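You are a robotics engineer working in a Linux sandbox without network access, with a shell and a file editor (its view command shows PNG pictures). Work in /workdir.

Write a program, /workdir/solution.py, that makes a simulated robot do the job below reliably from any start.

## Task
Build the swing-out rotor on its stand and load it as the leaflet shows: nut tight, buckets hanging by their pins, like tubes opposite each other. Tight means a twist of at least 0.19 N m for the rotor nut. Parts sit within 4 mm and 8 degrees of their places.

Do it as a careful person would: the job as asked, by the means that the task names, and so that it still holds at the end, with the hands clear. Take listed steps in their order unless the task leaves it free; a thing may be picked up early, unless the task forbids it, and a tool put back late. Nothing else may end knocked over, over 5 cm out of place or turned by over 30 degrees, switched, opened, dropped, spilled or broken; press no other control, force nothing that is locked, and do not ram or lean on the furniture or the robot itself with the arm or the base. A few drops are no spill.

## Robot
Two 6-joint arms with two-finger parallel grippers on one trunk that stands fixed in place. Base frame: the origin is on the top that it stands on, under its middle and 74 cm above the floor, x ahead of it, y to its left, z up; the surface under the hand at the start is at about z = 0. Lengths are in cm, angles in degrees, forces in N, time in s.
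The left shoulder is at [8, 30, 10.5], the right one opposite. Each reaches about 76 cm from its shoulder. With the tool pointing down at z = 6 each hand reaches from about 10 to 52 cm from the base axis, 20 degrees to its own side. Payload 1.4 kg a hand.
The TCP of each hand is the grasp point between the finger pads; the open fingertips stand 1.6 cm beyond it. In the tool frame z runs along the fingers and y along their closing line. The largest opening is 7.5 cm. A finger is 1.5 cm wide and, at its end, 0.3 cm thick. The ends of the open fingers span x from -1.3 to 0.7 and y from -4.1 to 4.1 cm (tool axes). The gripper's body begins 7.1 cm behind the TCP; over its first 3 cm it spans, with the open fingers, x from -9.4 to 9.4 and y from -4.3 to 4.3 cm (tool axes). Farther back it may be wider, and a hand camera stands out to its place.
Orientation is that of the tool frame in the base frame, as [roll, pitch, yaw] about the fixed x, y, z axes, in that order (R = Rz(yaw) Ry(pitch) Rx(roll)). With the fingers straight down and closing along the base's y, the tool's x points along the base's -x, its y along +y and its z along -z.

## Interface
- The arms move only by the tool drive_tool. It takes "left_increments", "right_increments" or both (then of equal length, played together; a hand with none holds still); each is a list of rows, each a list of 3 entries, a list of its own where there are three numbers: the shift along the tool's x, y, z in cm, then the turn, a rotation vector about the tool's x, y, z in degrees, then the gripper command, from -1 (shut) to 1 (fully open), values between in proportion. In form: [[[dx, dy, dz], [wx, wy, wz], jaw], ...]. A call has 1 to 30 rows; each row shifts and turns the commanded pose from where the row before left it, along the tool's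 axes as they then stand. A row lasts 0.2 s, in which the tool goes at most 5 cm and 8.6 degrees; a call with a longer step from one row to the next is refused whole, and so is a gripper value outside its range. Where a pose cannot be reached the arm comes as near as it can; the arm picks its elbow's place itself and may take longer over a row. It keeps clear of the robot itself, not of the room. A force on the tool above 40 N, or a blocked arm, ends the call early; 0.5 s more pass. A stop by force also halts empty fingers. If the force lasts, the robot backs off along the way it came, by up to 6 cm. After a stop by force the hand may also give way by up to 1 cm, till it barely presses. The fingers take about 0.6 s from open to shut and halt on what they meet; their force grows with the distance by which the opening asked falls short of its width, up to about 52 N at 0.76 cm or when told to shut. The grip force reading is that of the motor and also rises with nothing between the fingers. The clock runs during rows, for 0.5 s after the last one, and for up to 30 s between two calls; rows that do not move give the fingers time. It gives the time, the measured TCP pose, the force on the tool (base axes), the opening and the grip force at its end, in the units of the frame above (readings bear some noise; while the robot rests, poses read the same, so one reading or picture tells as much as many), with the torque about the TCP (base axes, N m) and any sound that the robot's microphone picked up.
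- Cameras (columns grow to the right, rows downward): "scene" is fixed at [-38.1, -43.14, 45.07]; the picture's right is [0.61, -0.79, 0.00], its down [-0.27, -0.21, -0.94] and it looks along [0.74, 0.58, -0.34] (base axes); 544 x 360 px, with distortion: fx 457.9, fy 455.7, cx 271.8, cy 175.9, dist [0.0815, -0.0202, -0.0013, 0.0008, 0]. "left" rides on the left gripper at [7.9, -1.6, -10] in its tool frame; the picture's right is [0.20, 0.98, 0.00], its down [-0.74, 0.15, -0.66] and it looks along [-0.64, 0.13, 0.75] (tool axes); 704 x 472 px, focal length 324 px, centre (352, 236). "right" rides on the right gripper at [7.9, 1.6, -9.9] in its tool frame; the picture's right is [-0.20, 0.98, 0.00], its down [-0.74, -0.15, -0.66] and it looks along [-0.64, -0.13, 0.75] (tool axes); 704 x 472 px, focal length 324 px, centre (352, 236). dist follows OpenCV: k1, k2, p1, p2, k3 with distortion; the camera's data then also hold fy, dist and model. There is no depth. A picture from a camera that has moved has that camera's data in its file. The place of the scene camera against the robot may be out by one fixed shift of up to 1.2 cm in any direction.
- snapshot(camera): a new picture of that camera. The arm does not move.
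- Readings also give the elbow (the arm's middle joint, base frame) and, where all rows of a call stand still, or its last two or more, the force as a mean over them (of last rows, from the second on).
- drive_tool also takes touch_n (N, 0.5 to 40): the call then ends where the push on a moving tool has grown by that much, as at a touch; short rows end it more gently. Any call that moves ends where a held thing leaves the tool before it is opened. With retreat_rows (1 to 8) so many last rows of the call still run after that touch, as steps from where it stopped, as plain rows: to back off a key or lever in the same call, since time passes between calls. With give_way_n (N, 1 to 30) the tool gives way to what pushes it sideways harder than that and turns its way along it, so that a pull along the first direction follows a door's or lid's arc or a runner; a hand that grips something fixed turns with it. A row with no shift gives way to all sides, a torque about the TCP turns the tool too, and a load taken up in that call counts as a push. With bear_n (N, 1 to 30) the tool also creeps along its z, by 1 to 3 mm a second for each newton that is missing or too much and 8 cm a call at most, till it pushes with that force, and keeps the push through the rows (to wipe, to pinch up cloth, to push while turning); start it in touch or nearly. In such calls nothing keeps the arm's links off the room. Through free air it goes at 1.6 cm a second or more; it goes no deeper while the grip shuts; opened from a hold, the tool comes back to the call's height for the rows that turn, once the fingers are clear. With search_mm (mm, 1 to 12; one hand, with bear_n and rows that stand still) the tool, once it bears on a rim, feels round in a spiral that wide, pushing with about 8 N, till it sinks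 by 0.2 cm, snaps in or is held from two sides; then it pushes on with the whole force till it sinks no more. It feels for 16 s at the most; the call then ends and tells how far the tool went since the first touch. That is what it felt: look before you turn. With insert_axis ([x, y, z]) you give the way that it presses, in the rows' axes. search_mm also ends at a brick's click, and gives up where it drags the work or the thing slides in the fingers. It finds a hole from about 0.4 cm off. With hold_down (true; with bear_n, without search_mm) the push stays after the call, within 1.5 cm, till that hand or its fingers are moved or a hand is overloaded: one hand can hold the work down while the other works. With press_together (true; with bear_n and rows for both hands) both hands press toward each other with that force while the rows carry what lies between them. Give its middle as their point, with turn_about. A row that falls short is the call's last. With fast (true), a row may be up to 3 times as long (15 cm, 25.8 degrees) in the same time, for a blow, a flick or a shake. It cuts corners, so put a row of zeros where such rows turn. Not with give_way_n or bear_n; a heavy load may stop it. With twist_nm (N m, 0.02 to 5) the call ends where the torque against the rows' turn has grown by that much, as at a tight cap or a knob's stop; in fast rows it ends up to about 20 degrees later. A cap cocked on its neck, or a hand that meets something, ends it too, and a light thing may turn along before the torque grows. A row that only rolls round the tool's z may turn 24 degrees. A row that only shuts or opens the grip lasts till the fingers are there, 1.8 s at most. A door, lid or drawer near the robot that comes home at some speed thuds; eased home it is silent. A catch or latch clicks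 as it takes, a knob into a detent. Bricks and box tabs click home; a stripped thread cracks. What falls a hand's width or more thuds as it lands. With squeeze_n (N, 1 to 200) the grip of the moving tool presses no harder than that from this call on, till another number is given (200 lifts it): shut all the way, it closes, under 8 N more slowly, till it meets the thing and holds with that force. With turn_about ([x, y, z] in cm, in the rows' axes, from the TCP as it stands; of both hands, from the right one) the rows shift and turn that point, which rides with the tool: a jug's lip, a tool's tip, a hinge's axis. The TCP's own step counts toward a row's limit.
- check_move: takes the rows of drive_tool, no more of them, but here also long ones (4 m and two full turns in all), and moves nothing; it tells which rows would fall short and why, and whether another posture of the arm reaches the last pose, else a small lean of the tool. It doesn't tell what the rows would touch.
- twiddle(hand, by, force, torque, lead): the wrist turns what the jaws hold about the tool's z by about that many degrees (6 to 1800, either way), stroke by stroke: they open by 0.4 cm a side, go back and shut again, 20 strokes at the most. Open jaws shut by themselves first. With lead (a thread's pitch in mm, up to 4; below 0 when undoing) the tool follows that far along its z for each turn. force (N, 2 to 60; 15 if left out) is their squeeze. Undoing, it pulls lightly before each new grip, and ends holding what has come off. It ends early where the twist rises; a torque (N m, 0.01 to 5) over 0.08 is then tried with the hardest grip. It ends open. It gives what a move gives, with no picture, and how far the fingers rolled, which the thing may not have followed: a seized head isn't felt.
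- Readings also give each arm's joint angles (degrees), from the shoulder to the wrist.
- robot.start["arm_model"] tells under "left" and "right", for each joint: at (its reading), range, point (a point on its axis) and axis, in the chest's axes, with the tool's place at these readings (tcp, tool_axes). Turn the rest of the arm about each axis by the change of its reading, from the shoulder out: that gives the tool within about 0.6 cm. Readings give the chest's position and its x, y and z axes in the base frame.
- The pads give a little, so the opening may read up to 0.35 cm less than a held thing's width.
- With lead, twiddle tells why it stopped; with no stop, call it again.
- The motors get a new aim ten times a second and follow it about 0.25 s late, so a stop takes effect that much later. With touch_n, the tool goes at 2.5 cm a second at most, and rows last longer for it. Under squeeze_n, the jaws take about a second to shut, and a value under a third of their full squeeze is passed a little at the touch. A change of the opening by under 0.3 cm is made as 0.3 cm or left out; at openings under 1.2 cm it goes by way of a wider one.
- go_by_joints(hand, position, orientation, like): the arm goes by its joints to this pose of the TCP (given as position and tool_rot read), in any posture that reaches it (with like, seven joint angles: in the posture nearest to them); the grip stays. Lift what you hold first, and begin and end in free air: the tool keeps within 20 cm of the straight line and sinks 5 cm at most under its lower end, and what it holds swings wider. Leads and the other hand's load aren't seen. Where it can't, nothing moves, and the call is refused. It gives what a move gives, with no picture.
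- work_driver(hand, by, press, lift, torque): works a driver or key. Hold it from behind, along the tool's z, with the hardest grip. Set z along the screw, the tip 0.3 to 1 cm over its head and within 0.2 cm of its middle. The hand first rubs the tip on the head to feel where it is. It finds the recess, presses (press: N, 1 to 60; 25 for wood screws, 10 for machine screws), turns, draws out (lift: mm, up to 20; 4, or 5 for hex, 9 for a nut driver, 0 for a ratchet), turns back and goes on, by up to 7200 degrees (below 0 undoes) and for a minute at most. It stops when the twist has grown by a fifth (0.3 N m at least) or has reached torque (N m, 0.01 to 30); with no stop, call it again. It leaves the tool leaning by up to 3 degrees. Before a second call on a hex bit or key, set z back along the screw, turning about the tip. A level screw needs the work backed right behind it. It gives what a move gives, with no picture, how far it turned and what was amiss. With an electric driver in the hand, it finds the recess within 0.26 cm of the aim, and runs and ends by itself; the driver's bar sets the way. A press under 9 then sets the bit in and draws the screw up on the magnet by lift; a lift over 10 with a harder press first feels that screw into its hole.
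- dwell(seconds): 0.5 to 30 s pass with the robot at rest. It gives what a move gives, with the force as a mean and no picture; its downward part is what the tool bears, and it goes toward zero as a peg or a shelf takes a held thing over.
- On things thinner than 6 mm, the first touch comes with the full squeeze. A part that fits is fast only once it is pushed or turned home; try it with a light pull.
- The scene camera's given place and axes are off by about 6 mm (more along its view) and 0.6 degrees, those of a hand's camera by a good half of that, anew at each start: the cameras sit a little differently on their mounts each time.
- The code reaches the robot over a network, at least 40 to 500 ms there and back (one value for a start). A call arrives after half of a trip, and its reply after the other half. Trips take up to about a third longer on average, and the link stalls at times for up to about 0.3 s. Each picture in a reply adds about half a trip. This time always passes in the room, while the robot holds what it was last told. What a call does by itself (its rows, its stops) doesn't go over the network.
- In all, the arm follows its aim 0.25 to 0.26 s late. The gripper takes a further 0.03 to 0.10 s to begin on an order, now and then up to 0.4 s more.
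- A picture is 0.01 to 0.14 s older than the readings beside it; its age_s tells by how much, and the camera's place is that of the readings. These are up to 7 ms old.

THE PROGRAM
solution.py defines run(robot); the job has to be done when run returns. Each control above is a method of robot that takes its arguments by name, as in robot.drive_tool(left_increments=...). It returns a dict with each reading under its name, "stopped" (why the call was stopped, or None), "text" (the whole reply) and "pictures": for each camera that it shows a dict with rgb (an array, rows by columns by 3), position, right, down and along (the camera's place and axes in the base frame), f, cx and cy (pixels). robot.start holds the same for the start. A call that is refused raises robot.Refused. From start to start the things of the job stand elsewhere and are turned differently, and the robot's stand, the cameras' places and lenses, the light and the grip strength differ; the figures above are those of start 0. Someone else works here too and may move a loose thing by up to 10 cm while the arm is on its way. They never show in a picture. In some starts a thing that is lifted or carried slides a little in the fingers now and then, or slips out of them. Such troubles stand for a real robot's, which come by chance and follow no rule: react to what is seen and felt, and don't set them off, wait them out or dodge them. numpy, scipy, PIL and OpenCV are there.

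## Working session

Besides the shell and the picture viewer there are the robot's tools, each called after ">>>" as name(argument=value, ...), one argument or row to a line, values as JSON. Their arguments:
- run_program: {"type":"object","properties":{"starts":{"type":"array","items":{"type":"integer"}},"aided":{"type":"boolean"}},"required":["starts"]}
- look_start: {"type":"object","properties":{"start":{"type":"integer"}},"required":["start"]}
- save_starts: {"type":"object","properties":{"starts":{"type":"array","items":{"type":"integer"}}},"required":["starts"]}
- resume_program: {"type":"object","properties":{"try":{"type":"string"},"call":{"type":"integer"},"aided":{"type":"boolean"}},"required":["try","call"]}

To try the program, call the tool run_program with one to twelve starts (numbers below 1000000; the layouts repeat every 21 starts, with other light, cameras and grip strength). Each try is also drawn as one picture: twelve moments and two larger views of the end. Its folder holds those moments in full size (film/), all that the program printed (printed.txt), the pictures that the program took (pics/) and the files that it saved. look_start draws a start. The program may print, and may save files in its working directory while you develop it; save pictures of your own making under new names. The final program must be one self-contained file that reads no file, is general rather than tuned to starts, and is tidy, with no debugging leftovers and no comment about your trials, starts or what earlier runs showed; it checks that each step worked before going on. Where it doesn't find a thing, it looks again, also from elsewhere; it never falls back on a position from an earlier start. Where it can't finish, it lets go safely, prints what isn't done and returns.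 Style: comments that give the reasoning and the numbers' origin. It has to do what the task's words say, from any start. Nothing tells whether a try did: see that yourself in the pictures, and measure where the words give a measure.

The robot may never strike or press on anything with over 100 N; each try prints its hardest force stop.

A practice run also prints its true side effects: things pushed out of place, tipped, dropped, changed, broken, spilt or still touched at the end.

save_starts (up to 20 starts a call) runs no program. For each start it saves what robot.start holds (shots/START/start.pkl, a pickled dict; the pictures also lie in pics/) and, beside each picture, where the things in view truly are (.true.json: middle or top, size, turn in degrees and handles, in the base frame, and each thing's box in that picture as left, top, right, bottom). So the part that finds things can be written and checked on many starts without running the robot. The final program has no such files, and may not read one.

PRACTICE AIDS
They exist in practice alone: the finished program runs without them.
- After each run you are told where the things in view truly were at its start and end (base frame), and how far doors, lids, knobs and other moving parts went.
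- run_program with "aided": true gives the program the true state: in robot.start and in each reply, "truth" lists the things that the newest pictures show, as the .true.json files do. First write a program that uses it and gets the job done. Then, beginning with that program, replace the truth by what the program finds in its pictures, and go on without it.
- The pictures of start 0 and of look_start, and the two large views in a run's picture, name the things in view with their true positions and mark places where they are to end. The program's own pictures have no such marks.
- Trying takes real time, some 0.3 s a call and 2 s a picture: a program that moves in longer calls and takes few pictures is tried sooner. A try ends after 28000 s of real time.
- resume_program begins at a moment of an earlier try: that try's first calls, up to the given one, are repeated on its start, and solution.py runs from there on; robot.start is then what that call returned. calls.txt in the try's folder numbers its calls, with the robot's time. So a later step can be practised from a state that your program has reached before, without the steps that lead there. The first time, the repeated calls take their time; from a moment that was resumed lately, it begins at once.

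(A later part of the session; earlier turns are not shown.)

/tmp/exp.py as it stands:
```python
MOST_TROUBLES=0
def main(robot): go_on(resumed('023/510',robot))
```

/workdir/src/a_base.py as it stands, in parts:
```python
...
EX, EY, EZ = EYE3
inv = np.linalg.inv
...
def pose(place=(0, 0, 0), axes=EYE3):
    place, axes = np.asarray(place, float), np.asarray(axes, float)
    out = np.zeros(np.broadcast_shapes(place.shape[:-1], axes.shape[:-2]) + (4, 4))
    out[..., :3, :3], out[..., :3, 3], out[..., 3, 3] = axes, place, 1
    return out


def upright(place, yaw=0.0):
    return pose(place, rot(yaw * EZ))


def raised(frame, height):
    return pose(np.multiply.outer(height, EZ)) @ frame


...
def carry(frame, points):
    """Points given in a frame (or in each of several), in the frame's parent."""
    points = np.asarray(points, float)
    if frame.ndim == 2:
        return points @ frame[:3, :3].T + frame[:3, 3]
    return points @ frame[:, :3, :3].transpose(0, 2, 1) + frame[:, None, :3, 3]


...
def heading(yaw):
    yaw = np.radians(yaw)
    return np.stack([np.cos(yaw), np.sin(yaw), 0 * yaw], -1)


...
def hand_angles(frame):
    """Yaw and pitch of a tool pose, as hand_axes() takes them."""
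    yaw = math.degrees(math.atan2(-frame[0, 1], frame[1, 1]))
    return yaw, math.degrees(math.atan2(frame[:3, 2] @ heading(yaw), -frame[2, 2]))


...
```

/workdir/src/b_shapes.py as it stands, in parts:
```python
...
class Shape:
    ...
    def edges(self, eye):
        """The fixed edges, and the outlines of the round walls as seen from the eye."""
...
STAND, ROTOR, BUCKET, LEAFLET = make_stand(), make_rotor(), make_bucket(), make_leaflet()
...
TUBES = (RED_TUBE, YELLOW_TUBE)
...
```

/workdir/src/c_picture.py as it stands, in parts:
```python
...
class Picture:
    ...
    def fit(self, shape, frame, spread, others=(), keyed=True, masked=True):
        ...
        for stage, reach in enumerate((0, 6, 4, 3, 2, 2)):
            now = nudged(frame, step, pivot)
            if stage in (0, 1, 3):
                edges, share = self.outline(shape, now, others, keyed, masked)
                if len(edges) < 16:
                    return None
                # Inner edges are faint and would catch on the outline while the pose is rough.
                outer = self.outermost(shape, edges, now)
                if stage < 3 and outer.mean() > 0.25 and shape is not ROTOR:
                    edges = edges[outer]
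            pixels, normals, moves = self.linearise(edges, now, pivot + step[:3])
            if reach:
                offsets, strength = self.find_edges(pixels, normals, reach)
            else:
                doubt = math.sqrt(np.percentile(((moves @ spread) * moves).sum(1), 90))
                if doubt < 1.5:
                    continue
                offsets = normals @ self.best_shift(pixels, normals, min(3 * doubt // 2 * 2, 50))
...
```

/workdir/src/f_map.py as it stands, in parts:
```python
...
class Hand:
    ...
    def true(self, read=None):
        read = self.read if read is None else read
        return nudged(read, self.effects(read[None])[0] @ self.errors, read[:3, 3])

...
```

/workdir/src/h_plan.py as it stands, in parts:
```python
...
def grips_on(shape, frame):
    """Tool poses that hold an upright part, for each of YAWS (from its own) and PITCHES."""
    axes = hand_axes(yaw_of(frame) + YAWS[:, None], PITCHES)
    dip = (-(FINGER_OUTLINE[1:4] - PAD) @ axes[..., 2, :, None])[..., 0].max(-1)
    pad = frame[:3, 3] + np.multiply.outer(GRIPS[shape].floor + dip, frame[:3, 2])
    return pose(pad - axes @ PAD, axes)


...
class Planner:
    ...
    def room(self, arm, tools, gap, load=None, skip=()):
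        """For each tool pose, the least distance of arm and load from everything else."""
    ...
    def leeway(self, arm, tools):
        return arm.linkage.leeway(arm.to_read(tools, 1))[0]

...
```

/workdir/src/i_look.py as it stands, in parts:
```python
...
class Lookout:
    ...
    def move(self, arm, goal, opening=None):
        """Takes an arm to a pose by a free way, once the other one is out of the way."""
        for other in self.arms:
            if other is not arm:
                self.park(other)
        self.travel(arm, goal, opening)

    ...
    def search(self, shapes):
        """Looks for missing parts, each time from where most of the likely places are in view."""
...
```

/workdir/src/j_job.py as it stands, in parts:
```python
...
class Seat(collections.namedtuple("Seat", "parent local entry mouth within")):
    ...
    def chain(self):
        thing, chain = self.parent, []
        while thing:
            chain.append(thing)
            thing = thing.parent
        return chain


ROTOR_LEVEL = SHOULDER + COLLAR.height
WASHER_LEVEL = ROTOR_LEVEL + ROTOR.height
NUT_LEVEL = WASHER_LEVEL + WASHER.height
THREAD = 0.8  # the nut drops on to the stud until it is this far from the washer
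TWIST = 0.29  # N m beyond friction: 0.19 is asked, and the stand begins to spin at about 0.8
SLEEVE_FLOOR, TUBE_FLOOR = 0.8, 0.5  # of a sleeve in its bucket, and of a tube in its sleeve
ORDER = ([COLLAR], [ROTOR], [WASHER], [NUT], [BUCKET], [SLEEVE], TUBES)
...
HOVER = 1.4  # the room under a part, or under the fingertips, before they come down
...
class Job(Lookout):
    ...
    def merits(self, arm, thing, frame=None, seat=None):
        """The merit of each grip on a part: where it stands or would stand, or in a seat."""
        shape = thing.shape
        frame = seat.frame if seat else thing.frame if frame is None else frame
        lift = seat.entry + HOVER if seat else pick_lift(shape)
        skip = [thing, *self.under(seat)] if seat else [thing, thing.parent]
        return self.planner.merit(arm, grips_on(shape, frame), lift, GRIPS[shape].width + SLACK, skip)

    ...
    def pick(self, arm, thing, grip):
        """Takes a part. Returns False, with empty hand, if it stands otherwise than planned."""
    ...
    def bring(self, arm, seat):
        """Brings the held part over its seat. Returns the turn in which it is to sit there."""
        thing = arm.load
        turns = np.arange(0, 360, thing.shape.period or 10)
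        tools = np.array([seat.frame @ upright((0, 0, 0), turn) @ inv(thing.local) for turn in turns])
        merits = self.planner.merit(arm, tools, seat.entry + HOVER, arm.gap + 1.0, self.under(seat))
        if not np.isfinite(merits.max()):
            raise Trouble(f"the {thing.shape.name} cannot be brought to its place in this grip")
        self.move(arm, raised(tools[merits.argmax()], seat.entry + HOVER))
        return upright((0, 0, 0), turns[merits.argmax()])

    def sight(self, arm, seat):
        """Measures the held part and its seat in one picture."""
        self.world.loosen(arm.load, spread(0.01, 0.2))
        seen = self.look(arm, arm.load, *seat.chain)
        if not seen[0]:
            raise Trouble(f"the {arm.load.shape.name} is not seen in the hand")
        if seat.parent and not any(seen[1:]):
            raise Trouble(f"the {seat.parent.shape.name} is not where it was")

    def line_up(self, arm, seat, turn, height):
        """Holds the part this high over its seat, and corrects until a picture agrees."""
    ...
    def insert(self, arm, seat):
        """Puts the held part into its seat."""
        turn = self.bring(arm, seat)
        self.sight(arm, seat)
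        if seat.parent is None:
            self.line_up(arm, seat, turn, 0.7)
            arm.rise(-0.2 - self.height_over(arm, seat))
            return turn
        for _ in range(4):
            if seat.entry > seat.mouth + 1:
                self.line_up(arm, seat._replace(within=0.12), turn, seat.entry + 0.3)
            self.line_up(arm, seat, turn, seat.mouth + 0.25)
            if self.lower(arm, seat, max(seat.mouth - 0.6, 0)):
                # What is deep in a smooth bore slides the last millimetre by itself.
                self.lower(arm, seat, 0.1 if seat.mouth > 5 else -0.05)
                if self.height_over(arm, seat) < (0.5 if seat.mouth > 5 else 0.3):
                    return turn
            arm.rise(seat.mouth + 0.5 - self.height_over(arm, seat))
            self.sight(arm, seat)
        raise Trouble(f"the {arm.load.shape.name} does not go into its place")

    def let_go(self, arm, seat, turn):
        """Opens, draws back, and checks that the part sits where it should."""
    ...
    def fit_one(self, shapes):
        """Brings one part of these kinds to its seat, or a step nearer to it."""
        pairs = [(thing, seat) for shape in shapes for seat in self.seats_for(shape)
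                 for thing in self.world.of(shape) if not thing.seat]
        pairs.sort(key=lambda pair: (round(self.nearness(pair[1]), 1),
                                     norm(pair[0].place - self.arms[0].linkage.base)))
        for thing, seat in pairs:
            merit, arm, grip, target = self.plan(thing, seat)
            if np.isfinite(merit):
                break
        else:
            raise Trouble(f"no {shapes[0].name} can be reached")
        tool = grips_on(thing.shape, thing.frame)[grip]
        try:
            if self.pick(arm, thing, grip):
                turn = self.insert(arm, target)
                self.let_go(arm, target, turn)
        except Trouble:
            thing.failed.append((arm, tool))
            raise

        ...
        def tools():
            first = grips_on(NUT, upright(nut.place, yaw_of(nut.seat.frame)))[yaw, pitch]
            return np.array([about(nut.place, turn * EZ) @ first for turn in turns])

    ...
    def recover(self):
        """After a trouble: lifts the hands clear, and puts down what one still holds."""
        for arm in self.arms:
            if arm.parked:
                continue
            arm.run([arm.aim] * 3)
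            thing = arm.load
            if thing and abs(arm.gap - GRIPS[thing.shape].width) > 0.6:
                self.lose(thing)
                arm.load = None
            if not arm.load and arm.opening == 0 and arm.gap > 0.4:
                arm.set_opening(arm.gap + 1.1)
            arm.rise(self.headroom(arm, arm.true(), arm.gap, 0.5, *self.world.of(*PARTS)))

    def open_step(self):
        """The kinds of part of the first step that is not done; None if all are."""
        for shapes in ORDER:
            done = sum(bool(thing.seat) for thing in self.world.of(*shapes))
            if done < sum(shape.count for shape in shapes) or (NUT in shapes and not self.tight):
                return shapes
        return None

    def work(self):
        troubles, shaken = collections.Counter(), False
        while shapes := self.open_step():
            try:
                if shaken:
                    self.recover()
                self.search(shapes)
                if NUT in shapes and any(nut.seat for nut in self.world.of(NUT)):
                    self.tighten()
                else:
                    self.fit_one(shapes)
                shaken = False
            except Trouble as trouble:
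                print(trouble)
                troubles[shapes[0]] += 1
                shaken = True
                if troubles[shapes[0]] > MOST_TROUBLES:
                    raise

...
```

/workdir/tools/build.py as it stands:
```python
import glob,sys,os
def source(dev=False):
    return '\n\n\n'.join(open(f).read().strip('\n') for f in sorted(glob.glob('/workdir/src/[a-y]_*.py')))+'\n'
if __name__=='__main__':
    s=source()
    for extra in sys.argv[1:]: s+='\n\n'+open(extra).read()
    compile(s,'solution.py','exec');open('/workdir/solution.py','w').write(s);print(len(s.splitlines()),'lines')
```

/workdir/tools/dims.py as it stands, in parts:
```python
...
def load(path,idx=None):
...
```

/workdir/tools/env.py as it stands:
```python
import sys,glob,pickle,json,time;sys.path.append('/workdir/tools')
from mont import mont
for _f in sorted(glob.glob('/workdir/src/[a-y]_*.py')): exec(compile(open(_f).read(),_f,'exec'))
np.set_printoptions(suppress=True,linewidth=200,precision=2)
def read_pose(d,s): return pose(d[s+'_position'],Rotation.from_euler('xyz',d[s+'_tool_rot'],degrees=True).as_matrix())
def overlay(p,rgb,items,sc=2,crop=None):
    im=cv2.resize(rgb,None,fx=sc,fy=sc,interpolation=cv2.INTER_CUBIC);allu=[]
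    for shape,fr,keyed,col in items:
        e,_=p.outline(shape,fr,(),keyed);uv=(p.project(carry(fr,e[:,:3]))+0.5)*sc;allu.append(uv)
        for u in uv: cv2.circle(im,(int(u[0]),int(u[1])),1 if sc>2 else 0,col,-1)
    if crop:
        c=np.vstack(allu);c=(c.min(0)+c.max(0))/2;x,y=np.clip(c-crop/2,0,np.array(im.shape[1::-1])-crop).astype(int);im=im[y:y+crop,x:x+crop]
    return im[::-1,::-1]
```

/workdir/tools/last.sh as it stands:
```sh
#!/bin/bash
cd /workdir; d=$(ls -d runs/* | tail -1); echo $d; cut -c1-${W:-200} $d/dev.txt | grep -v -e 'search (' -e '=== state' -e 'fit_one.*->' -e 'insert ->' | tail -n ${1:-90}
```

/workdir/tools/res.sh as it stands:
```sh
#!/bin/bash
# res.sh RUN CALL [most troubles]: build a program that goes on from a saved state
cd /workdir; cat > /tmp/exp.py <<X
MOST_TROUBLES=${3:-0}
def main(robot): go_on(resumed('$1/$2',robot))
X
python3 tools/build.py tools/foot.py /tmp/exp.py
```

>>> resume_program(
  try="023_start0",
  call=510,
  aided=true,
)

```text
start 0: the program ran to its end; ended at 1444 s after 151 calls; force stops 0; side effects: ro tube0 is still touched; picture: runs/024_start0/film.png
truly, at the start (base frame, cm): rotor stand middle [35.1, 18.9, 6.3], turned -13.0 degrees; collar middle [33.8, 2.3, 0.6], turned -135.0 degrees; rotor middle [20.4, 39.6, 1.3], turned 86.0 degrees; thick washer middle [24.2, 21.9, 0.4], turned -73.0 degrees; swing bucket middle [12.7, 56.7, 4.0], turned -167.0 degrees; tube sleeve middle [38.7, 30.3, 4.3], turned 139.0 degrees; yellow tube middle [46.4, -3.7, 6.6], turned -101.0 degrees; swing bucket middle [20.7, 61.7, 4.0], turned -8.0 degrees; tube sleeve middle [18.0, 9.5, 4.3], turned -111.0 degrees; red tube middle [43.9, -16.7, 6.6], turned -101.0 degrees; swing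 bucket middle [41.5, 46.6, 4.0], turned -25.0 degrees; tube sleeve middle [35.3, -22.6, 4.3], turned -45.0 degrees; yellow tube middle [45.6, -8.1, 6.6], turned -101.0 degrees; swing bucket middle [42.6, 37.1, 4.0], turned 100.0 degrees; tube sleeve middle [14.9, -14.1, 4.3], turned -22.0 degrees; red tube middle [44.8, -12.4, 6.6], turned -101.0 degrees
truly, at the end (base frame, cm): rotor stand middle [35.1, 18.9, 6.3], turned -13.0 degrees; rotor middle [35.1, 18.8, 9.1], turned -12.0 degrees; thick washer middle [35.1, 18.8, 10.8], turned 55.0 degrees; swing bucket middle [41.4, 17.6, 6.7], turned 168.0 degrees; tube sleeve middle [33.9, 12.6, 7.8], turned 59.0 degrees; yellow tube middle [41.3, 17.5, 19.8], turned -61.0 degrees; swing bucket middle [33.9, 12.6, 6.7], turned -101.0 degrees; tube sleeve middle [41.5, 17.6, 7.8], turned -77.0 degrees; swing bucket middle [28.8, 20.2, 6.7], turned -12.0 degrees; tube sleeve middle [28.9, 20.1, 7.8], turned -4.0 degrees; yellow tube middle [45.6, -8.0, 6.6], turned -101.0 degrees; swing bucket middle [36.4, 25.1, 6.7], turned 79.0 degrees; tube sleeve middle [36.4, 25.1, 7.8], turned 46.0 degrees; red tube middle [44.7, -12.4, 6.6], turned -101.0 degrees; rotor nut middle [35.1, 18.9, 12.1], turned 87.0 degrees; leaflet middle [62.1, 24.0, 13.3], turned -96.0 degrees
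the sleeve is not where it was
EXC Trouble('the sleeve is not where it was')
```

```bash
cd /workdir && W=190 tools/last.sh 200 | grep -v arrive | head -130
```

```text
runs/024_start0
 510   plan sleeve[18.3  9.4  0. ] seat(bucket [41.6 17.5  3.5]) -> (9.17,L,(0,5),seat(bucket [41.6 17.5  3.5])) 
 512    look#0 l [True] sle q0.86 s1.00 x8
 516    look#1 l [True] sle q0.90 s1.00 x1
 518   pick L sleeve[18.   9.4  2. ] (0,5) -> True gap 3.52 posture [-60.  23.  11.   4.  18.]
 519    bring -> [0. 0. 0.] posture [-18.  37.  20.  -3.  18.]
 520     look#2 l [True, True, True, None] rot q0.94 s0.18 x1 | sle q0.81 s0.76 x20 | buc q0.84 s0.62 x2
 520    sight ->  rel [0.36 0.76 8.12] tilt 1.6 twist 0.0 F [-1.3, 1.4, -1.0]
 525     look#3 l [True, True, True, None] rot q0.87 s0.21 x38 | sle q0.87 s0.75 x7 | buc q0.49 s0.58 x111 | yel q0.87 s0.69 x23 | yel q0.93 s0.70 x22 | rot q0.88 s0.20 x1 | buc q0.85 s0.62 
 525    sight ->  rel [-0.29 -0.28  7.65] tilt 0.1 twist -0.0 F [2.4, -0.6, 2.0]
 530     look#4 l [True, True, True, None] rot q0.88 s0.18 x22 | sle q0.87 s0.76 x3 | buc q0.85 s0.65 x21 | yel q0.92 s0.70 x23 | rot q0.90 s0.18 x1 | buc q0.87 s0.65 x0
 530    sight ->  rel [ 0.07 -0.    7.66] tilt 0.2 twist -0.0 F [3.1, -0.4, 1.2]
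 535     look#5 l [True, True, True, None] rot q0.88 s0.22 x1 | sle q0.87 s0.76 x2 | buc q0.82 s0.65 x0
 535    sight ->  rel [-0.04 -0.06  7.36] tilt 0.1 twist 0.0 F [2.5, -0.4, 2.1]
 540     look#6 l [True, True, True, None] rot q0.88 s0.21 x5 | sle q0.84 s0.76 x1 | buc q0.86 s0.63 x2
 540    sight ->  rel [-0.05 -0.05  7.55] tilt 0.2 twist -0.0 F [3.1, -1.3, 2.2]
 541    lower -> True rel [-0.04  0.04  6.58] tilt 0.1 twist 0.0 F [2.6, -1.6, 1.7]
 546    lower -> True rel [-0.03  0.07  0.17] tilt 0.1 twist -0.0 F [2.9, -0.1, 2.7]
 549    look#7 l [True, True, True, None] rot q0.84 s0.25 x4 | buc q0.81 s0.36 x9 | sle q0.83 s0.64 x1
 549   let_go L seat(bucket [41.7 17.6  3.5]) [0. 0. 0.] ->  
 549   plan sleeve[39.1 30.2 -0. ] seat(bucket [34.1 12.5  3.5]) -> (8.48,L,(4,5),seat(bucket [34.1 12.5  3.5])) 
 551    look#8 l [True] sle q0.87 s0.77 x1
 555    look#9 l [True] sle q0.85 s0.59 x4
 557    look#10 l [True] sle q0.85 s0.57 x13
 559   pick L sleeve[38.9 30.3  1.8] (4,5) -> True gap 3.48 posture [ 0. 33. 11. 40. 18.]
 560    bring -> [0. 0. 0.] posture [-32.  33.  21.  -8.  17.]
 561     look#11 l [True, True, True, None] rot q0.89 s0.43 x4 | sle q0.86 s0.78 x41 | buc q0.85 s0.58 x2 | sle q0.88 s0.79 x2
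 561    sight ->  rel [-0.13 -0.11  8.11] tilt 2.5 twist 0.0 F [-2.5, 2.2, -2.5]
 564     look#12 l [True, True, True, None] rot q0.87 s0.40 x1 | sle q0.85 s0.79 x1 | buc q0.80 s0.54 x4
 564    sight ->  rel [-0.05 -0.13  7.47] tilt 0.1 twist -0.0 F [1.9, -1.5, 1.0]
 569     look#13 l [True, True, True, None] rot q0.88 s0.43 x1 | sle q0.89 s0.79 x1 | buc q0.79 s0.54 x1
 569    sight ->  rel [-0.05  0.    7.38] tilt 0.3 twist 0.0 F [4.3, -3.3, 4.7]
 574     look#14 l [True, True, True, None] rot q0.90 s0.42 x0 | sle q0.85 s0.78 x0 | buc q0.86 s0.55 x4
 574    sight ->  rel [0.01 0.06 7.45] tilt 0.1 twist -0.0 F [2.9, -1.8, 1.3]
 575    lower -> True rel [-0.12  0.11  6.45] tilt 0.4 twist 0.0 F [1.7, -1.1, 2.3]
 580    lower -> True rel [-0.08  0.18  0.16] tilt 0.3 twist -0.0 F [2.1, -2.0, 2.9]
 583    look#15 l [True, True, True, None] rot q0.83 s0.46 x2 | sta q1.00 s0.03 x0 | buc q0.85 s0.48 x38 | sle q0.88 s0.67 x2 | sta q1.00 s0.03 x0 | buc q0.84 s0.52 x2
 583   let_go L seat(bucket [34.2 12.5  3.5]) [0. 0. 0.] ->  
 583   plan sleeve[ 15.1 -14.3   0. ] seat(bucket [36.5 25.   3.5]) -> (9.11,L,(35,5),seat(bucket [36.5 25.   3.5])) 
 585    look#16 l [True] sle q0.89 s1.00 x6
 589    look#17 l [True] sle q0.84 s0.97 x10
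 592    look#18 l [True] sle q0.91 s1.00 x2
 595    look#19 l [True] sle q0.89 s1.00 x4
 597   pick L sleeve[ 14.9 -14.2   2.4] (35,5) -> True gap 3.52 posture [-79.  45.  12.  -4.  19.]
 598    bring -> [0. 0. 0.] posture [-9. 30. 22. -2. 19.]
 599     look#20 l [True, True, True, None] rot q0.89 s0.40 x8 | sle q0.90 s0.80 x27 | buc q0.81 s0.52 x7 | sle q0.88 s0.79 x1
 599    sight ->  rel [0.07 0.63 9.26] tilt 0.4 twist 0.0 F [0.9, -0.4, 2.1]
 603     look#21 l [True, True, True, None] rot q0.89 s0.40 x2 | sle q0.89 s0.81 x7 | buc q0.75 s0.53 x3
 603    sight ->  rel [0.04 0.04 7.42] tilt 0.4 twist 0.0 F [3.0, -0.6, 2.0]
 604    lower -> True rel [0.08 0.15 6.66] tilt 0.4 twist 0.0 F [2.5, -0.4, 2.0]
 610    lower -> True rel [0.11 0.13 0.07] tilt 0.2 twist -0.0 F [0.5, -0.7, 0.3]
 613    look#22 l [True, True, True, None] rot q0.87 s0.48 x2 | sta q0.64 s0.04 x0 | buc q0.94 s0.51 x15 | sle q0.83 s0.55 x2 | sta q0.31 s0.05 x0
 613   let_go L seat(bucket [36.6 25.1  3.5]) [0. 0. 0.] ->  
 613   plan sleeve[ 35.5 -22.9   0. ] seat(bucket [29.  20.   3.5]) -> (4.80,L,(30,9),seat(bucket [29.  20.   3.5])) 
 615    look#23 l [True] sle q0.87 s0.91 x15
 619    look#24 l [True] sle q0.89 s1.00 x9
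 622    look#25 l [True] sle q0.87 s1.00 x3
 625    look#26 l [True] sle q0.88 s1.00 x6
 627   pick L sleeve[ 35.4 -23.    3.1] (30,9) -> True gap 3.48 posture [-61.  60.  12.  -5.  42.]
 628    bring -> [0. 0. 0.] posture [-23.  24.  22.  -0.  42.]
 629     look#27 l [True, None, True, None] rot q0.90 s0.41 x4 | sle q0.65 s0.76 x24 | sle q0.92 s0.74 x1
 629    sight ->  rel [-0.53 -0.19  9.78] tilt 0.2 twist 0.0 F [1.2, -1.0, 2.3]
 633     look#28 l [True, None, True, None] rot q0.90 s0.46 x0 | sle q0.91 s0.73 x1
 633    sight ->  rel [-0.02  0.01  7.4 ] tilt 0.5 twist -0.0 F [0.3, -0.9, 2.1]
 634    lower -> True rel [0.04 0.14 6.75] tilt 0.6 twist 0.0 F [0.9, -1.1, 1.6]
 640     before wiggle h 0.34 aim-read -0.20 [-1.8, -0.6, 5.2]
 641    lower -> True rel [-0.01  0.07  0.3 ] tilt 1.3 twist -0.0 F [-4.2, 1.6, 2.8]
 644    look#29 l [True, True, True, True] rot q0.89 s0.47 x9 | sta q0.96 s0.18 x2 | buc q0.85 s0.46 x23 | sle q0.80 s0.51 x3 | buc q0.69 s0.44 x10
 644   let_go L seat(bucket [29.2 20.   3.5]) [0. 0. 0.] ->  
 644   plan yellow tube[46.7 -3.9  0.6] seat(sleeve [41.8 17.6  4. ]) -> (5.32,L,(34,9),seat(sleeve [41.8 17.6  4. ])) 
 646    look#30 l [True] yel q0.91 s0.49 x6
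 648    look#31 l [True] yel q0.87 s0.71 x4
 652    look#32 l [True] yel q0.73 s0.70 x25 | red q0.75 s0.72 x21 | red q0.78 s0.62 x23 | yel q0.82 s0.70 x6
 655    look#33 l [True] yel q0.81 s0.71 x9 | red q0.62 s0.62 x20
 657    look#34 l [True] yel q0.81 s0.70 x4
 659   pick L yellow tube[46.7 -4.3  9. ] (34,9) -> True gap 2.12 posture [-40.  52.  21. -22.  43.]
 660    bring -> [0. 0. 0.] posture [-19.  37.  26.  -2.  41.]
 661     look#35 l [True, None, None, None, None] yel q0.78 s0.75 x4
 661    sight L seat(sleeve [41.8 17.6  4. ]) !! the sleeve is not where it was
 661   insert L seat(sleeve [41.8 17.6  4. ]) !! the sleeve is not where it was
 661  fit_one (red tube,yellow tube) !! the sleeve is not where it was
 661  the sleeve is not where it was
 661  cpu 7 pics 36
```

```bash
cd /workdir; python3 tools/show.py 024_start0 27 33 35 -s 0.8
```

```text
(no output)
```

View /workdir/pics/show.png

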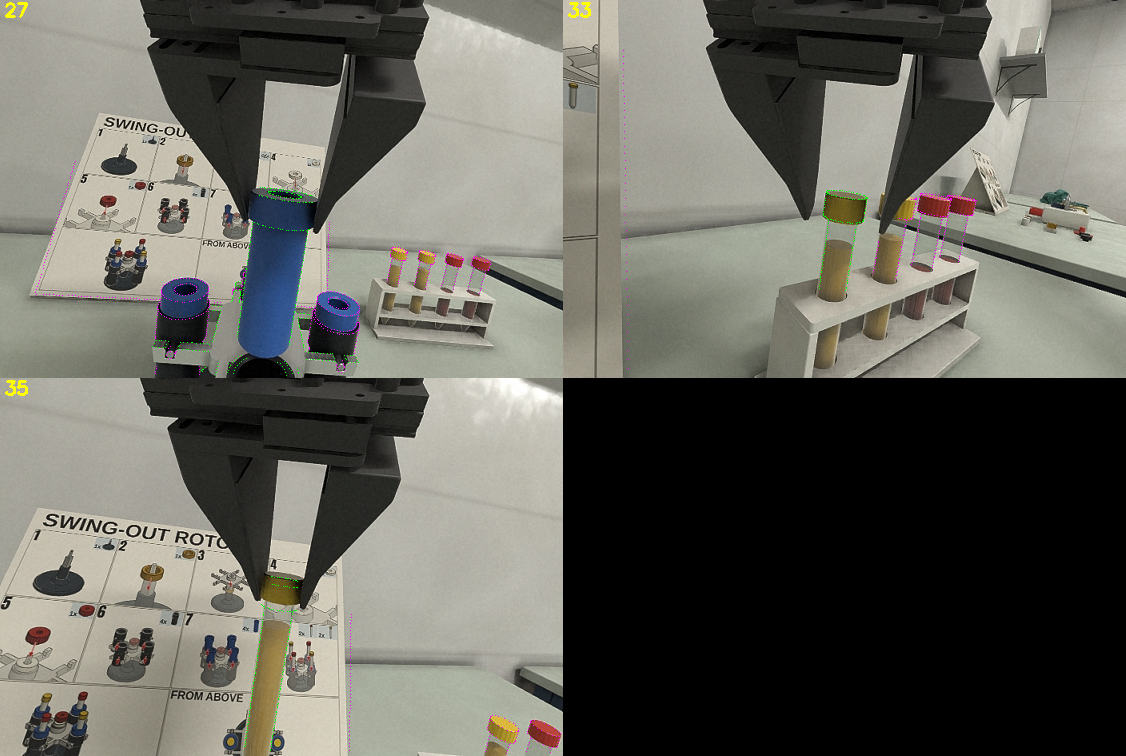

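```bash
cd /workdir && python3 - <<'E'
p='src/j_job.py';s=open(p).read()
s=s.replace('''        self.move(arm, raised(tools[merits.argmax()], seat.entry + HOVER))
        return upright((0, 0, 0), turns[merits.argmax()])
''','''        hover = raised(tools[merits.argmax()], seat.entry + HOVER)
        if not seat.in_view(arm, hover):  # a long part in a slanting hand: look from farther back
            ahead = heading(hand_angles(hover)[0])
            views = np.array([pose(up * EZ - back * ahead) @ hover
                              for back in (3, 6, 9, 12) for up in (0, 1.5, 3, 5)])
            good = ((self.planner.leeway(arm, views) > 2) & [seat.in_view(arm, view) for view in views]
                    & (self.planner.room(arm, views, arm.gap, thing) > 0.6))
            if good.any():
                self.move(arm, views[good.argmax()])
                self.sight(arm, seat)
                hover = raised(seat.frame @ upright((0, 0, 0), turns[merits.argmax()])
                               @ inv(thing.local), seat.entry + HOVER)
        self.move(arm, hover)
        return upright((0, 0, 0), turns[merits.argmax()])
''')
s=s.replace('''        if seat.parent and not any(seen[1:]):
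''','''        if seat.parent and not any(seen[1:]) and seat.in_view(arm, arm.true()):
''')
s=s.replace('''            thing = thing.parent
        return chain
''','''            thing = thing.parent
        return chain

    def in_view(self, arm, tool):
        """Whether its mouth is well inside the picture's near edge, 36 degrees off the middle."""
        _, down, along = carry(inv(tool @ arm.eye.mount), carry(self.frame, self.mouth * EZ))
        return down > -0.6 * along
''')
s=s.replace("self.line_up(arm, seat, turn, seat.mouth + 0.25)","self.line_up(arm, seat, turn, seat.mouth + 0.2 + seat.within)")
open(p,'w').write(s)
E
ls runs/024_start0/state*; tools/res.sh 024 644 0
```

```text
runs/024_start0/state0510.pkl
runs/024_start0/state0549.pkl
runs/024_start0/state0583.pkl
runs/024_start0/state0613.pkl
runs/024_start0/state0644.pkl
2071 lines
```

>>> resume_program(
  try="024_start0",
  call=644,
  aided=true,
)

```text
start 0: the program ran to its end; ended at 1690 s after 126 calls; force stops 0; side effects: none; picture: runs/025_start0/film.png
truly, at the start (base frame, cm): rotor stand middle [35.1, 18.9, 6.3], turned -13.0 degrees; collar middle [33.8, 2.3, 0.6], turned -135.0 degrees; rotor middle [20.4, 39.6, 1.3], turned 86.0 degrees; thick washer middle [24.2, 21.9, 0.4], turned -73.0 degrees; swing bucket middle [12.7, 56.7, 4.0], turned -167.0 degrees; tube sleeve middle [38.7, 30.3, 4.3], turned 139.0 degrees; yellow tube middle [46.4, -3.7, 6.6], turned -101.0 degrees; swing bucket middle [20.7, 61.7, 4.0], turned -8.0 degrees; tube sleeve middle [18.0, 9.5, 4.3], turned -111.0 degrees; red tube middle [43.9, -16.7, 6.6], turned -101.0 degrees; swing bucket middle [41.5, 46.6, 4.0], turned -25.0 degrees; tube sleeve middle [35.3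, -22.6, 4.3], turned -45.0 degrees; yellow tube middle [45.6, -8.1, 6.6], turned -101.0 degrees; swing bucket middle [42.6, 37.1, 4.0], turned 100.0 degrees; tube sleeve middle [14.9, -14.1, 4.3], turned -22.0 degrees; red tube middle [44.8, -12.4, 6.6], turned -101.0 degrees
truly, at the end (base frame, cm): rotor stand middle [35.1, 18.9, 6.3], turned -13.0 degrees; rotor middle [35.1, 18.9, 9.1], turned -11.0 degrees; thick washer middle [35.1, 18.8, 10.8], turned 56.0 degrees; swing bucket middle [41.4, 17.7, 6.7], turned 169.0 degrees; tube sleeve middle [33.7, 12.6, 7.8], turned 61.0 degrees; yellow tube middle [41.3, 17.7, 10.1], turned -67.0 degrees; swing bucket middle [33.8, 12.6, 6.7], turned -101.0 degrees; tube sleeve middle [41.3, 17.7, 7.8], turned -77.0 degrees; red tube middle [36.1, 25.2, 10.1], turned -68.0 degrees; swing bucket middle [28.8, 20.1, 6.7], turned -11.0 degrees; tube sleeve middle [28.9, 20.1, 7.8], turned -6.0 degrees; yellow tube middle [28.9, 20.2, 10.1], turned -84.0 degrees; swing bucket middle [36.2, 25.1, 6.7], turned 79.0 degrees; tube sleeve middle [36.2, 25.1, 7.8], turned 52.0 degrees; red tube middle [33.6, 12.6, 10.1], turned -118.0 degrees; rotor nut middle [35.1, 18.9, 12.1], turned 87.0 degrees
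```

```bash
cd /workdir; W=190 tools/last.sh 200 | grep -v arrive | head -130
```

```text
runs/025_start0
 644   plan yellow tube[46.7 -3.9  0.6] seat(sleeve [41.8 17.6  4. ]) -> (5.32,L,(34,9),seat(sleeve [41.8 17.6  4. ])) 
 646    look#0 l [True] yel q0.90 s0.51 x5
 648    look#1 l [True] yel q0.80 s0.71 x9
 652    look#2 l [True] yel q0.81 s0.70 x14
 654   pick L yellow tube[46.6 -3.8  8.6] (34,9) -> True gap 2.14 posture [-39.  52.  20. -19.  42.]
 656      look#3 l [True, True, None, None, None] rot q0.79 s0.09 x1 | yel q0.87 s0.72 x31 | buc q0.92 s0.12 x1 | sle q0.75 s0.30 x1 | rot q0.83 s0.09 x0 | yel q0.92 s0.74 x4 | buc q0.92 s0.
 656     sight ->  rel [-8.88 -2.23 11.1 ] tilt 1.5 twist 0.0 F [1.4, -0.6, 1.8]
 657    bring -> [0. 0. 0.] posture [-19.  37.  25.  -7.  39.]
 658     look#4 l [True, None, None, None, None] yel q0.79 s0.73 x2
 658    sight ->  rel [-0.71 -0.09  9.34] tilt 0.9 twist -0.0 F [-1.4, 0.6, -0.9]
 661     look#5 l [True, None, None, None, None] yel q0.82 s0.73 x2
 661    sight ->  rel [-0.06 -0.01  8.23] tilt 0.2 twist -0.0 F [2.4, -0.1, 1.9]
 662    lower -> True rel [-0.06  0.06  7.54] tilt 0.3 twist 0.0 F [3.7, -1.1, 2.9]
 668    lower -> True rel [-0.06  0.07  0.23] tilt 0.1 twist 0.0 F [2.0, -1.5, 1.0]
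 671    look#6 l [True, True, True, None, None] rot q0.52 s0.04 x12 | buc q0.87 s0.23 x6 | sle q0.88 s0.57 x37 | yel q0.89 s0.59 x5 | rot q0.71 s0.06 x2 | sle q0.82 s0.41 x1
 671   let_go L seat(sleeve [41.6 17.6  4.1]) [0. 0. 0.] ->  
 671   plan red tube[ 45.  -12.6   0.7] seat(sleeve [34.3 12.5  4. ]) -> (4.00,R,(15,9),seat(sleeve [34.3 12.5  4. ])) 
 674    look#7 r [True] red q0.88 s0.52 x1
 676    look#8 r [True] red q0.84 s0.52 x14
 680    look#9 r [True] red q0.86 s0.47 x11
 682   pick R red tube[ 45.  -12.4   9. ] (15,9) -> True gap 2.12 posture [24. 42. 21. 50. 43.]
 684      look#10 r [True, None, None, True, None] rot q0.91 s0.29 x8 | red q0.74 s0.73 x35 | red q0.70 s0.82 x18
 684     sight ->  rel [-3.8  -4.48  9.08] tilt 2.8 twist 0.0 F [0.6, -0.4, 0.6]
 685    bring -> [0. 0. 0.] posture [57. 49. 28.  2. 47.]
 686     look#11 r [True, None, None, None, None] red q0.52 s0.84 x4
 686    sight ->  rel [-0.21 -0.14 10.26] tilt 1.3 twist 0.0 F [-3.1, -5.4, -4.7]
 689     look#12 r [True, None, None, None, None] rot q0.89 s0.06 x1 | red q0.60 s0.83 x4 | rot q0.97 s0.06 x1
 689    sight ->  rel [-0.08  0.06  8.49] tilt 0.2 twist 0.0 F [2.4, 2.6, 1.7]
 690    lower -> True rel [-0.1  -0.    7.44] tilt 0.1 twist -0.0 F [2.6, 4.4, 3.2]
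 696    lower -> True rel [-0.06 -0.06  0.28] tilt 0.3 twist 0.0 F [2.2, 2.5, 1.0]
 699    look#13 r [True, None, None, True, None] rot q0.88 s0.26 x3 | red q0.77 s0.60 x9
 699   let_go R seat(sleeve [34.2 12.5  4. ]) [0. 0. 0.] ->  
 699   plan red tube[ 44.2 -16.9   0.6] seat(sleeve [36.5 25.1  4. ]) -> (2.48,L,(27,11),seat(sleeve [36.5 25.1  4. ])) 
 704    look#14 l [None] red q0.92 s0.24 x5 | red q0.93 s0.24 x1
 706    look#15 l [True] red q0.60 s0.71 x26 | red q0.58 s0.71 x9
 710    look#16 l [True] red q0.70 s0.68 x13
 713    look#17 l [True] red q0.70 s0.68 x16
 715   pick L red tube[ 43.7 -16.6   8.6] (27,11) -> True gap 2.12 posture [-51.  59.  20.   4.  54.]
 716    bring -> [0. 0. 0.] posture [-8. 30. 26. -2. 54.]
 717     look#18 l [True, None, None, None, None] red q0.63 s0.69 x31 | red q0.63 s0.74 x11
 717    sight ->  rel [0.01 0.22 8.79] tilt 2.0 twist 0.0 F [0.9, -0.9, 2.7]
 722     look#19 l [True, None, None, None, None] red q0.62 s0.74 x4
 722    sight ->  rel [ 0.1  -0.11  8.52] tilt 0.5 twist 0.0 F [1.7, -0.4, 1.5]
 723    lower -> True rel [ 0.11 -0.12  7.4 ] tilt 0.6 twist 0.0 F [0.9, 0.6, 1.9]
 729     before wiggle h 0.33 aim-read -0.10 [1.3, -1.4, 2.5]
 730    lower -> True rel [-0.03  0.1   0.03] tilt 0.9 twist 0.0 F [-0.8, -0.4, -0.3]
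 733    look#20 l [True, None, None, None, None] rot q0.50 s0.05 x2 | red q0.75 s0.60 x10 | rot q0.51 s0.04 x2
 733   let_go L seat(sleeve [36.5 25.1  4. ]) [0. 0. 0.] ->  
 733   plan yellow tube[45.9 -8.2  0.6] seat(sleeve [29.3 20.   4. ]) -> (4.82,L,(34,9),seat(sleeve [29.3 20.   4. ])) 
 735    look#21 l [True] yel q0.91 s0.48 x6
 737    look#22 l [True] yel q0.90 s0.72 x10
 741    look#23 l [True] yel q0.71 s0.70 x76 | yel q0.82 s0.70 x38
 743    look#24 l [True] yel q0.88 s0.70 x32 | yel q0.88 s0.70 x4
 746    look#25 l [True] yel q0.87 s0.70 x1
 748   pick L yellow tube[45.5 -8.7  9.2] (34,9) -> True gap 2.12 posture [-45.  54.  21.   6.  44.]
 750      look#26 l [True, True, None, True, None] rot q0.87 s0.45 x16 | yel q0.80 s0.74 x5 | buc q0.84 s0.14 x3 | sle q0.74 s0.33 x4 | buc q0.96 s0.15 x5
 750     sight ->  rel [-4.47  8.32  9.97] tilt 2.8 twist -0.0 F [0.1, -1.8, 1.9]
 751    bring -> [0. 0. 0.] posture [-22.  24.  26.  -1.  42.]
 752     look#27 l [True, None, None, True, None] rot q0.83 s0.21 x2 | yel q0.66 s0.69 x50 | yel q0.68 s0.69 x10
 752    sight ->  rel [-0.12  1.39 10.58] tilt 1.7 twist 0.0 F [-0.1, -0.5, 0.0]
 756     look#28 l [True, None, None, True, None] rot q0.91 s0.22 x1 | yel q0.77 s0.69 x2
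 756    sight ->  rel [0.09 0.09 8.42] tilt 0.1 twist -0.0 F [2.4, 0.7, 3.5]
 757     before wiggle h 7.86 aim-read -0.26 [1.9, 0.5, 2.8]
 758    lower -> True rel [0.07 0.19 7.4 ] tilt 0.3 twist -0.0 F [-0.8, 0.7, -1.4]
 760     before wiggle h 5.43 aim-read -0.27 [0.4, -0.3, 2.5]
 761     before wiggle h 5.22 aim-read -0.06 [-0.9, 0.4, -1.8]
 763     before wiggle h 3.98 aim-read -0.03 [1.0, -1.2, 1.8]
 767    lower -> True rel [-0.13  0.43  0.12] tilt 0.6 twist 0.0 F [1.2, -2.1, 2.3]
 770    look#29 l [True, None, None, True, None] rot q0.86 s0.47 x1 | yel q0.86 s0.59 x8
 770   let_go L seat(sleeve [29.2 20.1  4.1]) [0. 0. 0.] ->  
 770  cpu 5 pics 30
```

View /workdir/runs/025_start0/film.png

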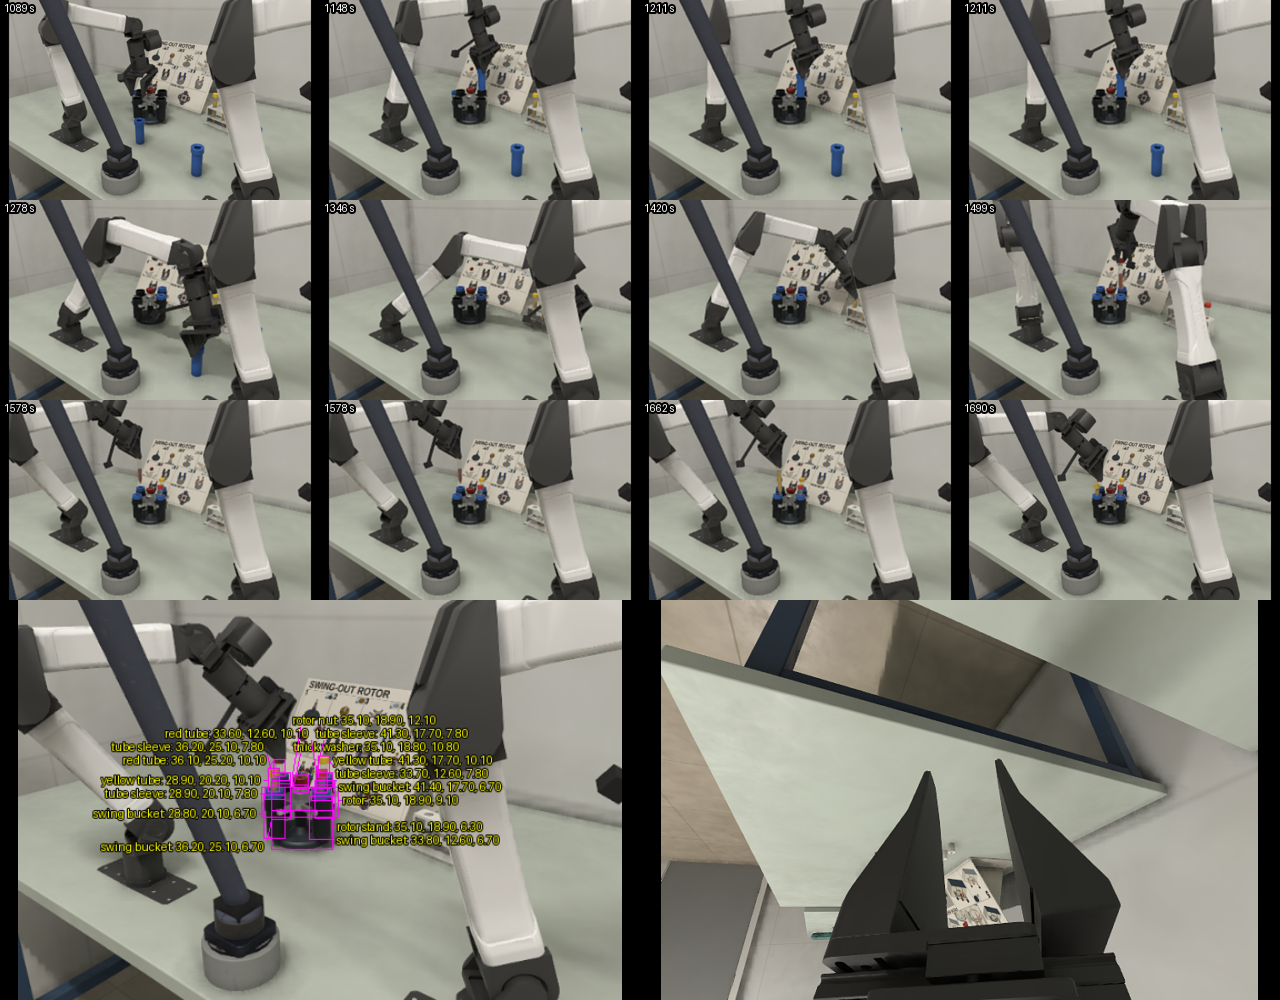

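```bash
cd /workdir && cp -r src old/src_0103_0030 && python3 tools/show.py 025_start0 10 11 19 23 27 29 -s 0.65; python3 - <<'E'
import pickle
d=pickle.load(open('/workdir/runs/025_start0/look029.pkl','rb'))
for t in d['truth']:
    if 'tube' in t['name']: print({k:v for k,v in t.items() if k!='box'})
E
```

```text
{'name': 'tube sleeve', 'centre': [33.7, 12.6, 7.8], 'size': [3.6, 3.6, 8.6], 'yaw': 61.0, 'tilt': 0, 'foot_top_z': [3.5, 12.1]}
{'name': 'yellow tube', 'centre': [41.3, 17.7, 10.1], 'size': [2.2, 2.2, 11.9], 'yaw': -67.0, 'tilt': 0, 'foot_top_z': [4.1, 16.0]}
{'name': 'tube sleeve', 'centre': [41.3, 17.7, 7.8], 'size': [3.6, 3.6, 8.6], 'yaw': -77.0, 'tilt': 0, 'foot_top_z': [3.5, 12.1]}
{'name': 'red tube', 'centre': [36.1, 25.2, 10.1], 'size': [2.2, 2.2, 11.9], 'yaw': -68.0, 'tilt': 0, 'foot_top_z': [4.1, 16.0]}
{'name': 'tube sleeve', 'centre': [28.9, 20.1, 7.8], 'size': [3.6, 3.6, 8.6], 'yaw': -6.0, 'tilt': 0, 'foot_top_z': [3.5, 12.1]}
{'name': 'yellow tube', 'centre': [28.9, 20.2, 10.1], 'size': [2.2, 2.2, 11.9], 'yaw': -84.0, 'tilt': 0, 'foot_top_z': [4.1, 16.0]}
{'name': 'tube sleeve', 'centre': [36.2, 25.1, 7.8], 'size': [3.6, 3.6, 8.6], 'yaw': 52.0, 'tilt': 0, 'foot_top_z': [3.5, 12.1]}
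{'name': 'red tube', 'centre': [33.6, 12.6, 10.1], 'size': [2.2, 2.2, 11.9], 'yaw': -118.0, 'tilt': 0, 'foot_top_z': [4.1, 16.0]}
```

View /workdir/pics/show.png

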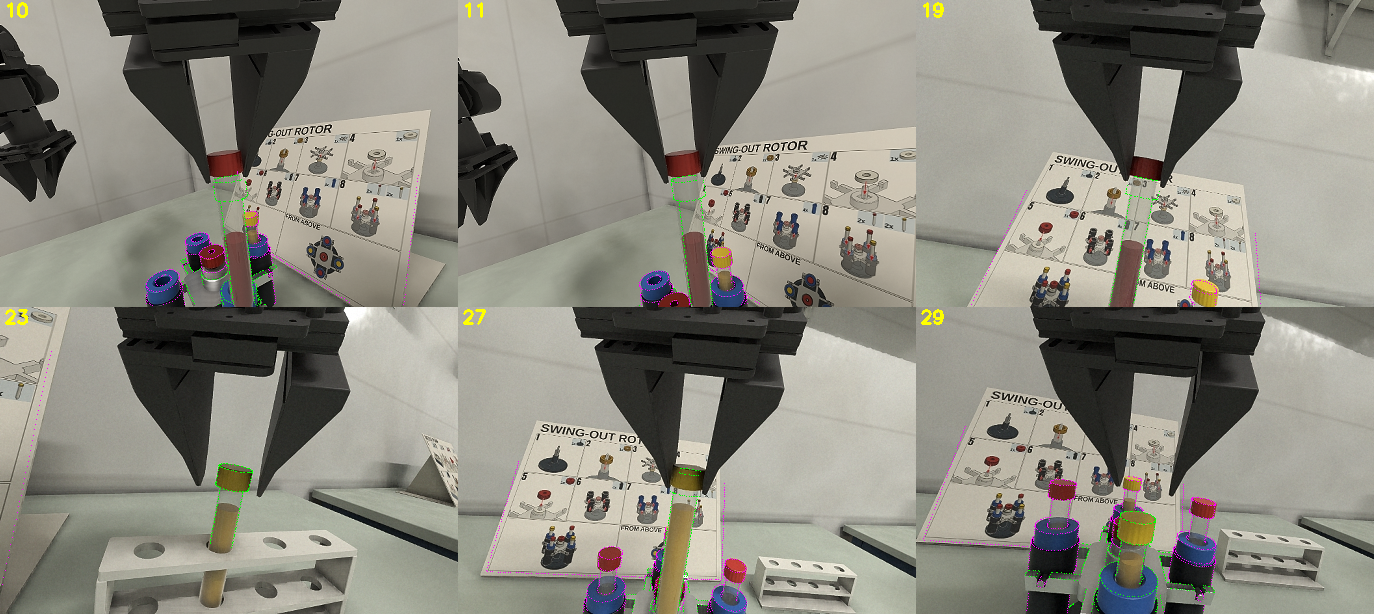

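```bash
cd /workdir && python3 - <<'E'
p='src/j_job.py';s=open(p).read()
s=s.replace("SLEEVE_FLOOR, TUBE_FLOOR = 0.8, 0.5","SLEEVE_FLOOR, TUBE_FLOOR = 0.8, 0.6")
s=s.replace('''        tool = grips_on(thing.shape, thing.frame)[grip]
        try:
            if self.pick(arm, thing, grip):
                turn = self.insert(arm, target)
                self.let_go(arm, target, turn)
''','''        tool = grips_on(thing.shape, thing.frame)[grip]
        try:
            if self.pick(arm, thing, grip):
                self.target = target
                self.let_go(arm, target, self.insert(arm, target))
''')
s=s.replace('''                self.search(shapes)
''','''                for arm in self.arms:
                    if arm.load:
                        self.let_go(arm, self.target, self.insert(arm, self.target))
                if self.open_step() is not shapes:
                    continue
                self.search(shapes)
''')
open(p,'w').write(s)
p='src/c_picture.py';s=open(p).read()
s=s.replace("and shape is not ROTOR:\n                    edges = edges[outer]","and shape not in (ROTOR, *TUBES):\n                    edges = edges[outer]")
open(p,'w').write(s)
E
cat > /tmp/exp.py <<'X'
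MOST_TROUBLES=3
X
cat > tools/sum.sh <<'X'
#!/bin/bash
# sum.sh N: troubles of the newest N runs
cd /workdir; for d in $(ls -d runs/* | tail -${1:-1}); do echo "== $d $(grep -c 'let_go.*->' $d/dev.txt) put; $(tail -1 $d/dev.txt)"; grep -e '!!' -e STOP -e SOUND -e Error -e 'look#.* [+-][a-z]' $d/dev.txt | grep -v -e 'fit_one' -e 'insert' | sed 's/; the commanded pose is now the measured one//; s/\(look#[0-9]* .\) \[\(.*\)\] .* x[0-9]* \([+-][a-z]\)/\1 \3/' | cut -c1-${W:-170} | head -${2:-14}; done
X
chmod +x tools/sum.sh; python3 tools/build.py tools/foot.py /tmp/exp.py
```

```text
2075 lines
```

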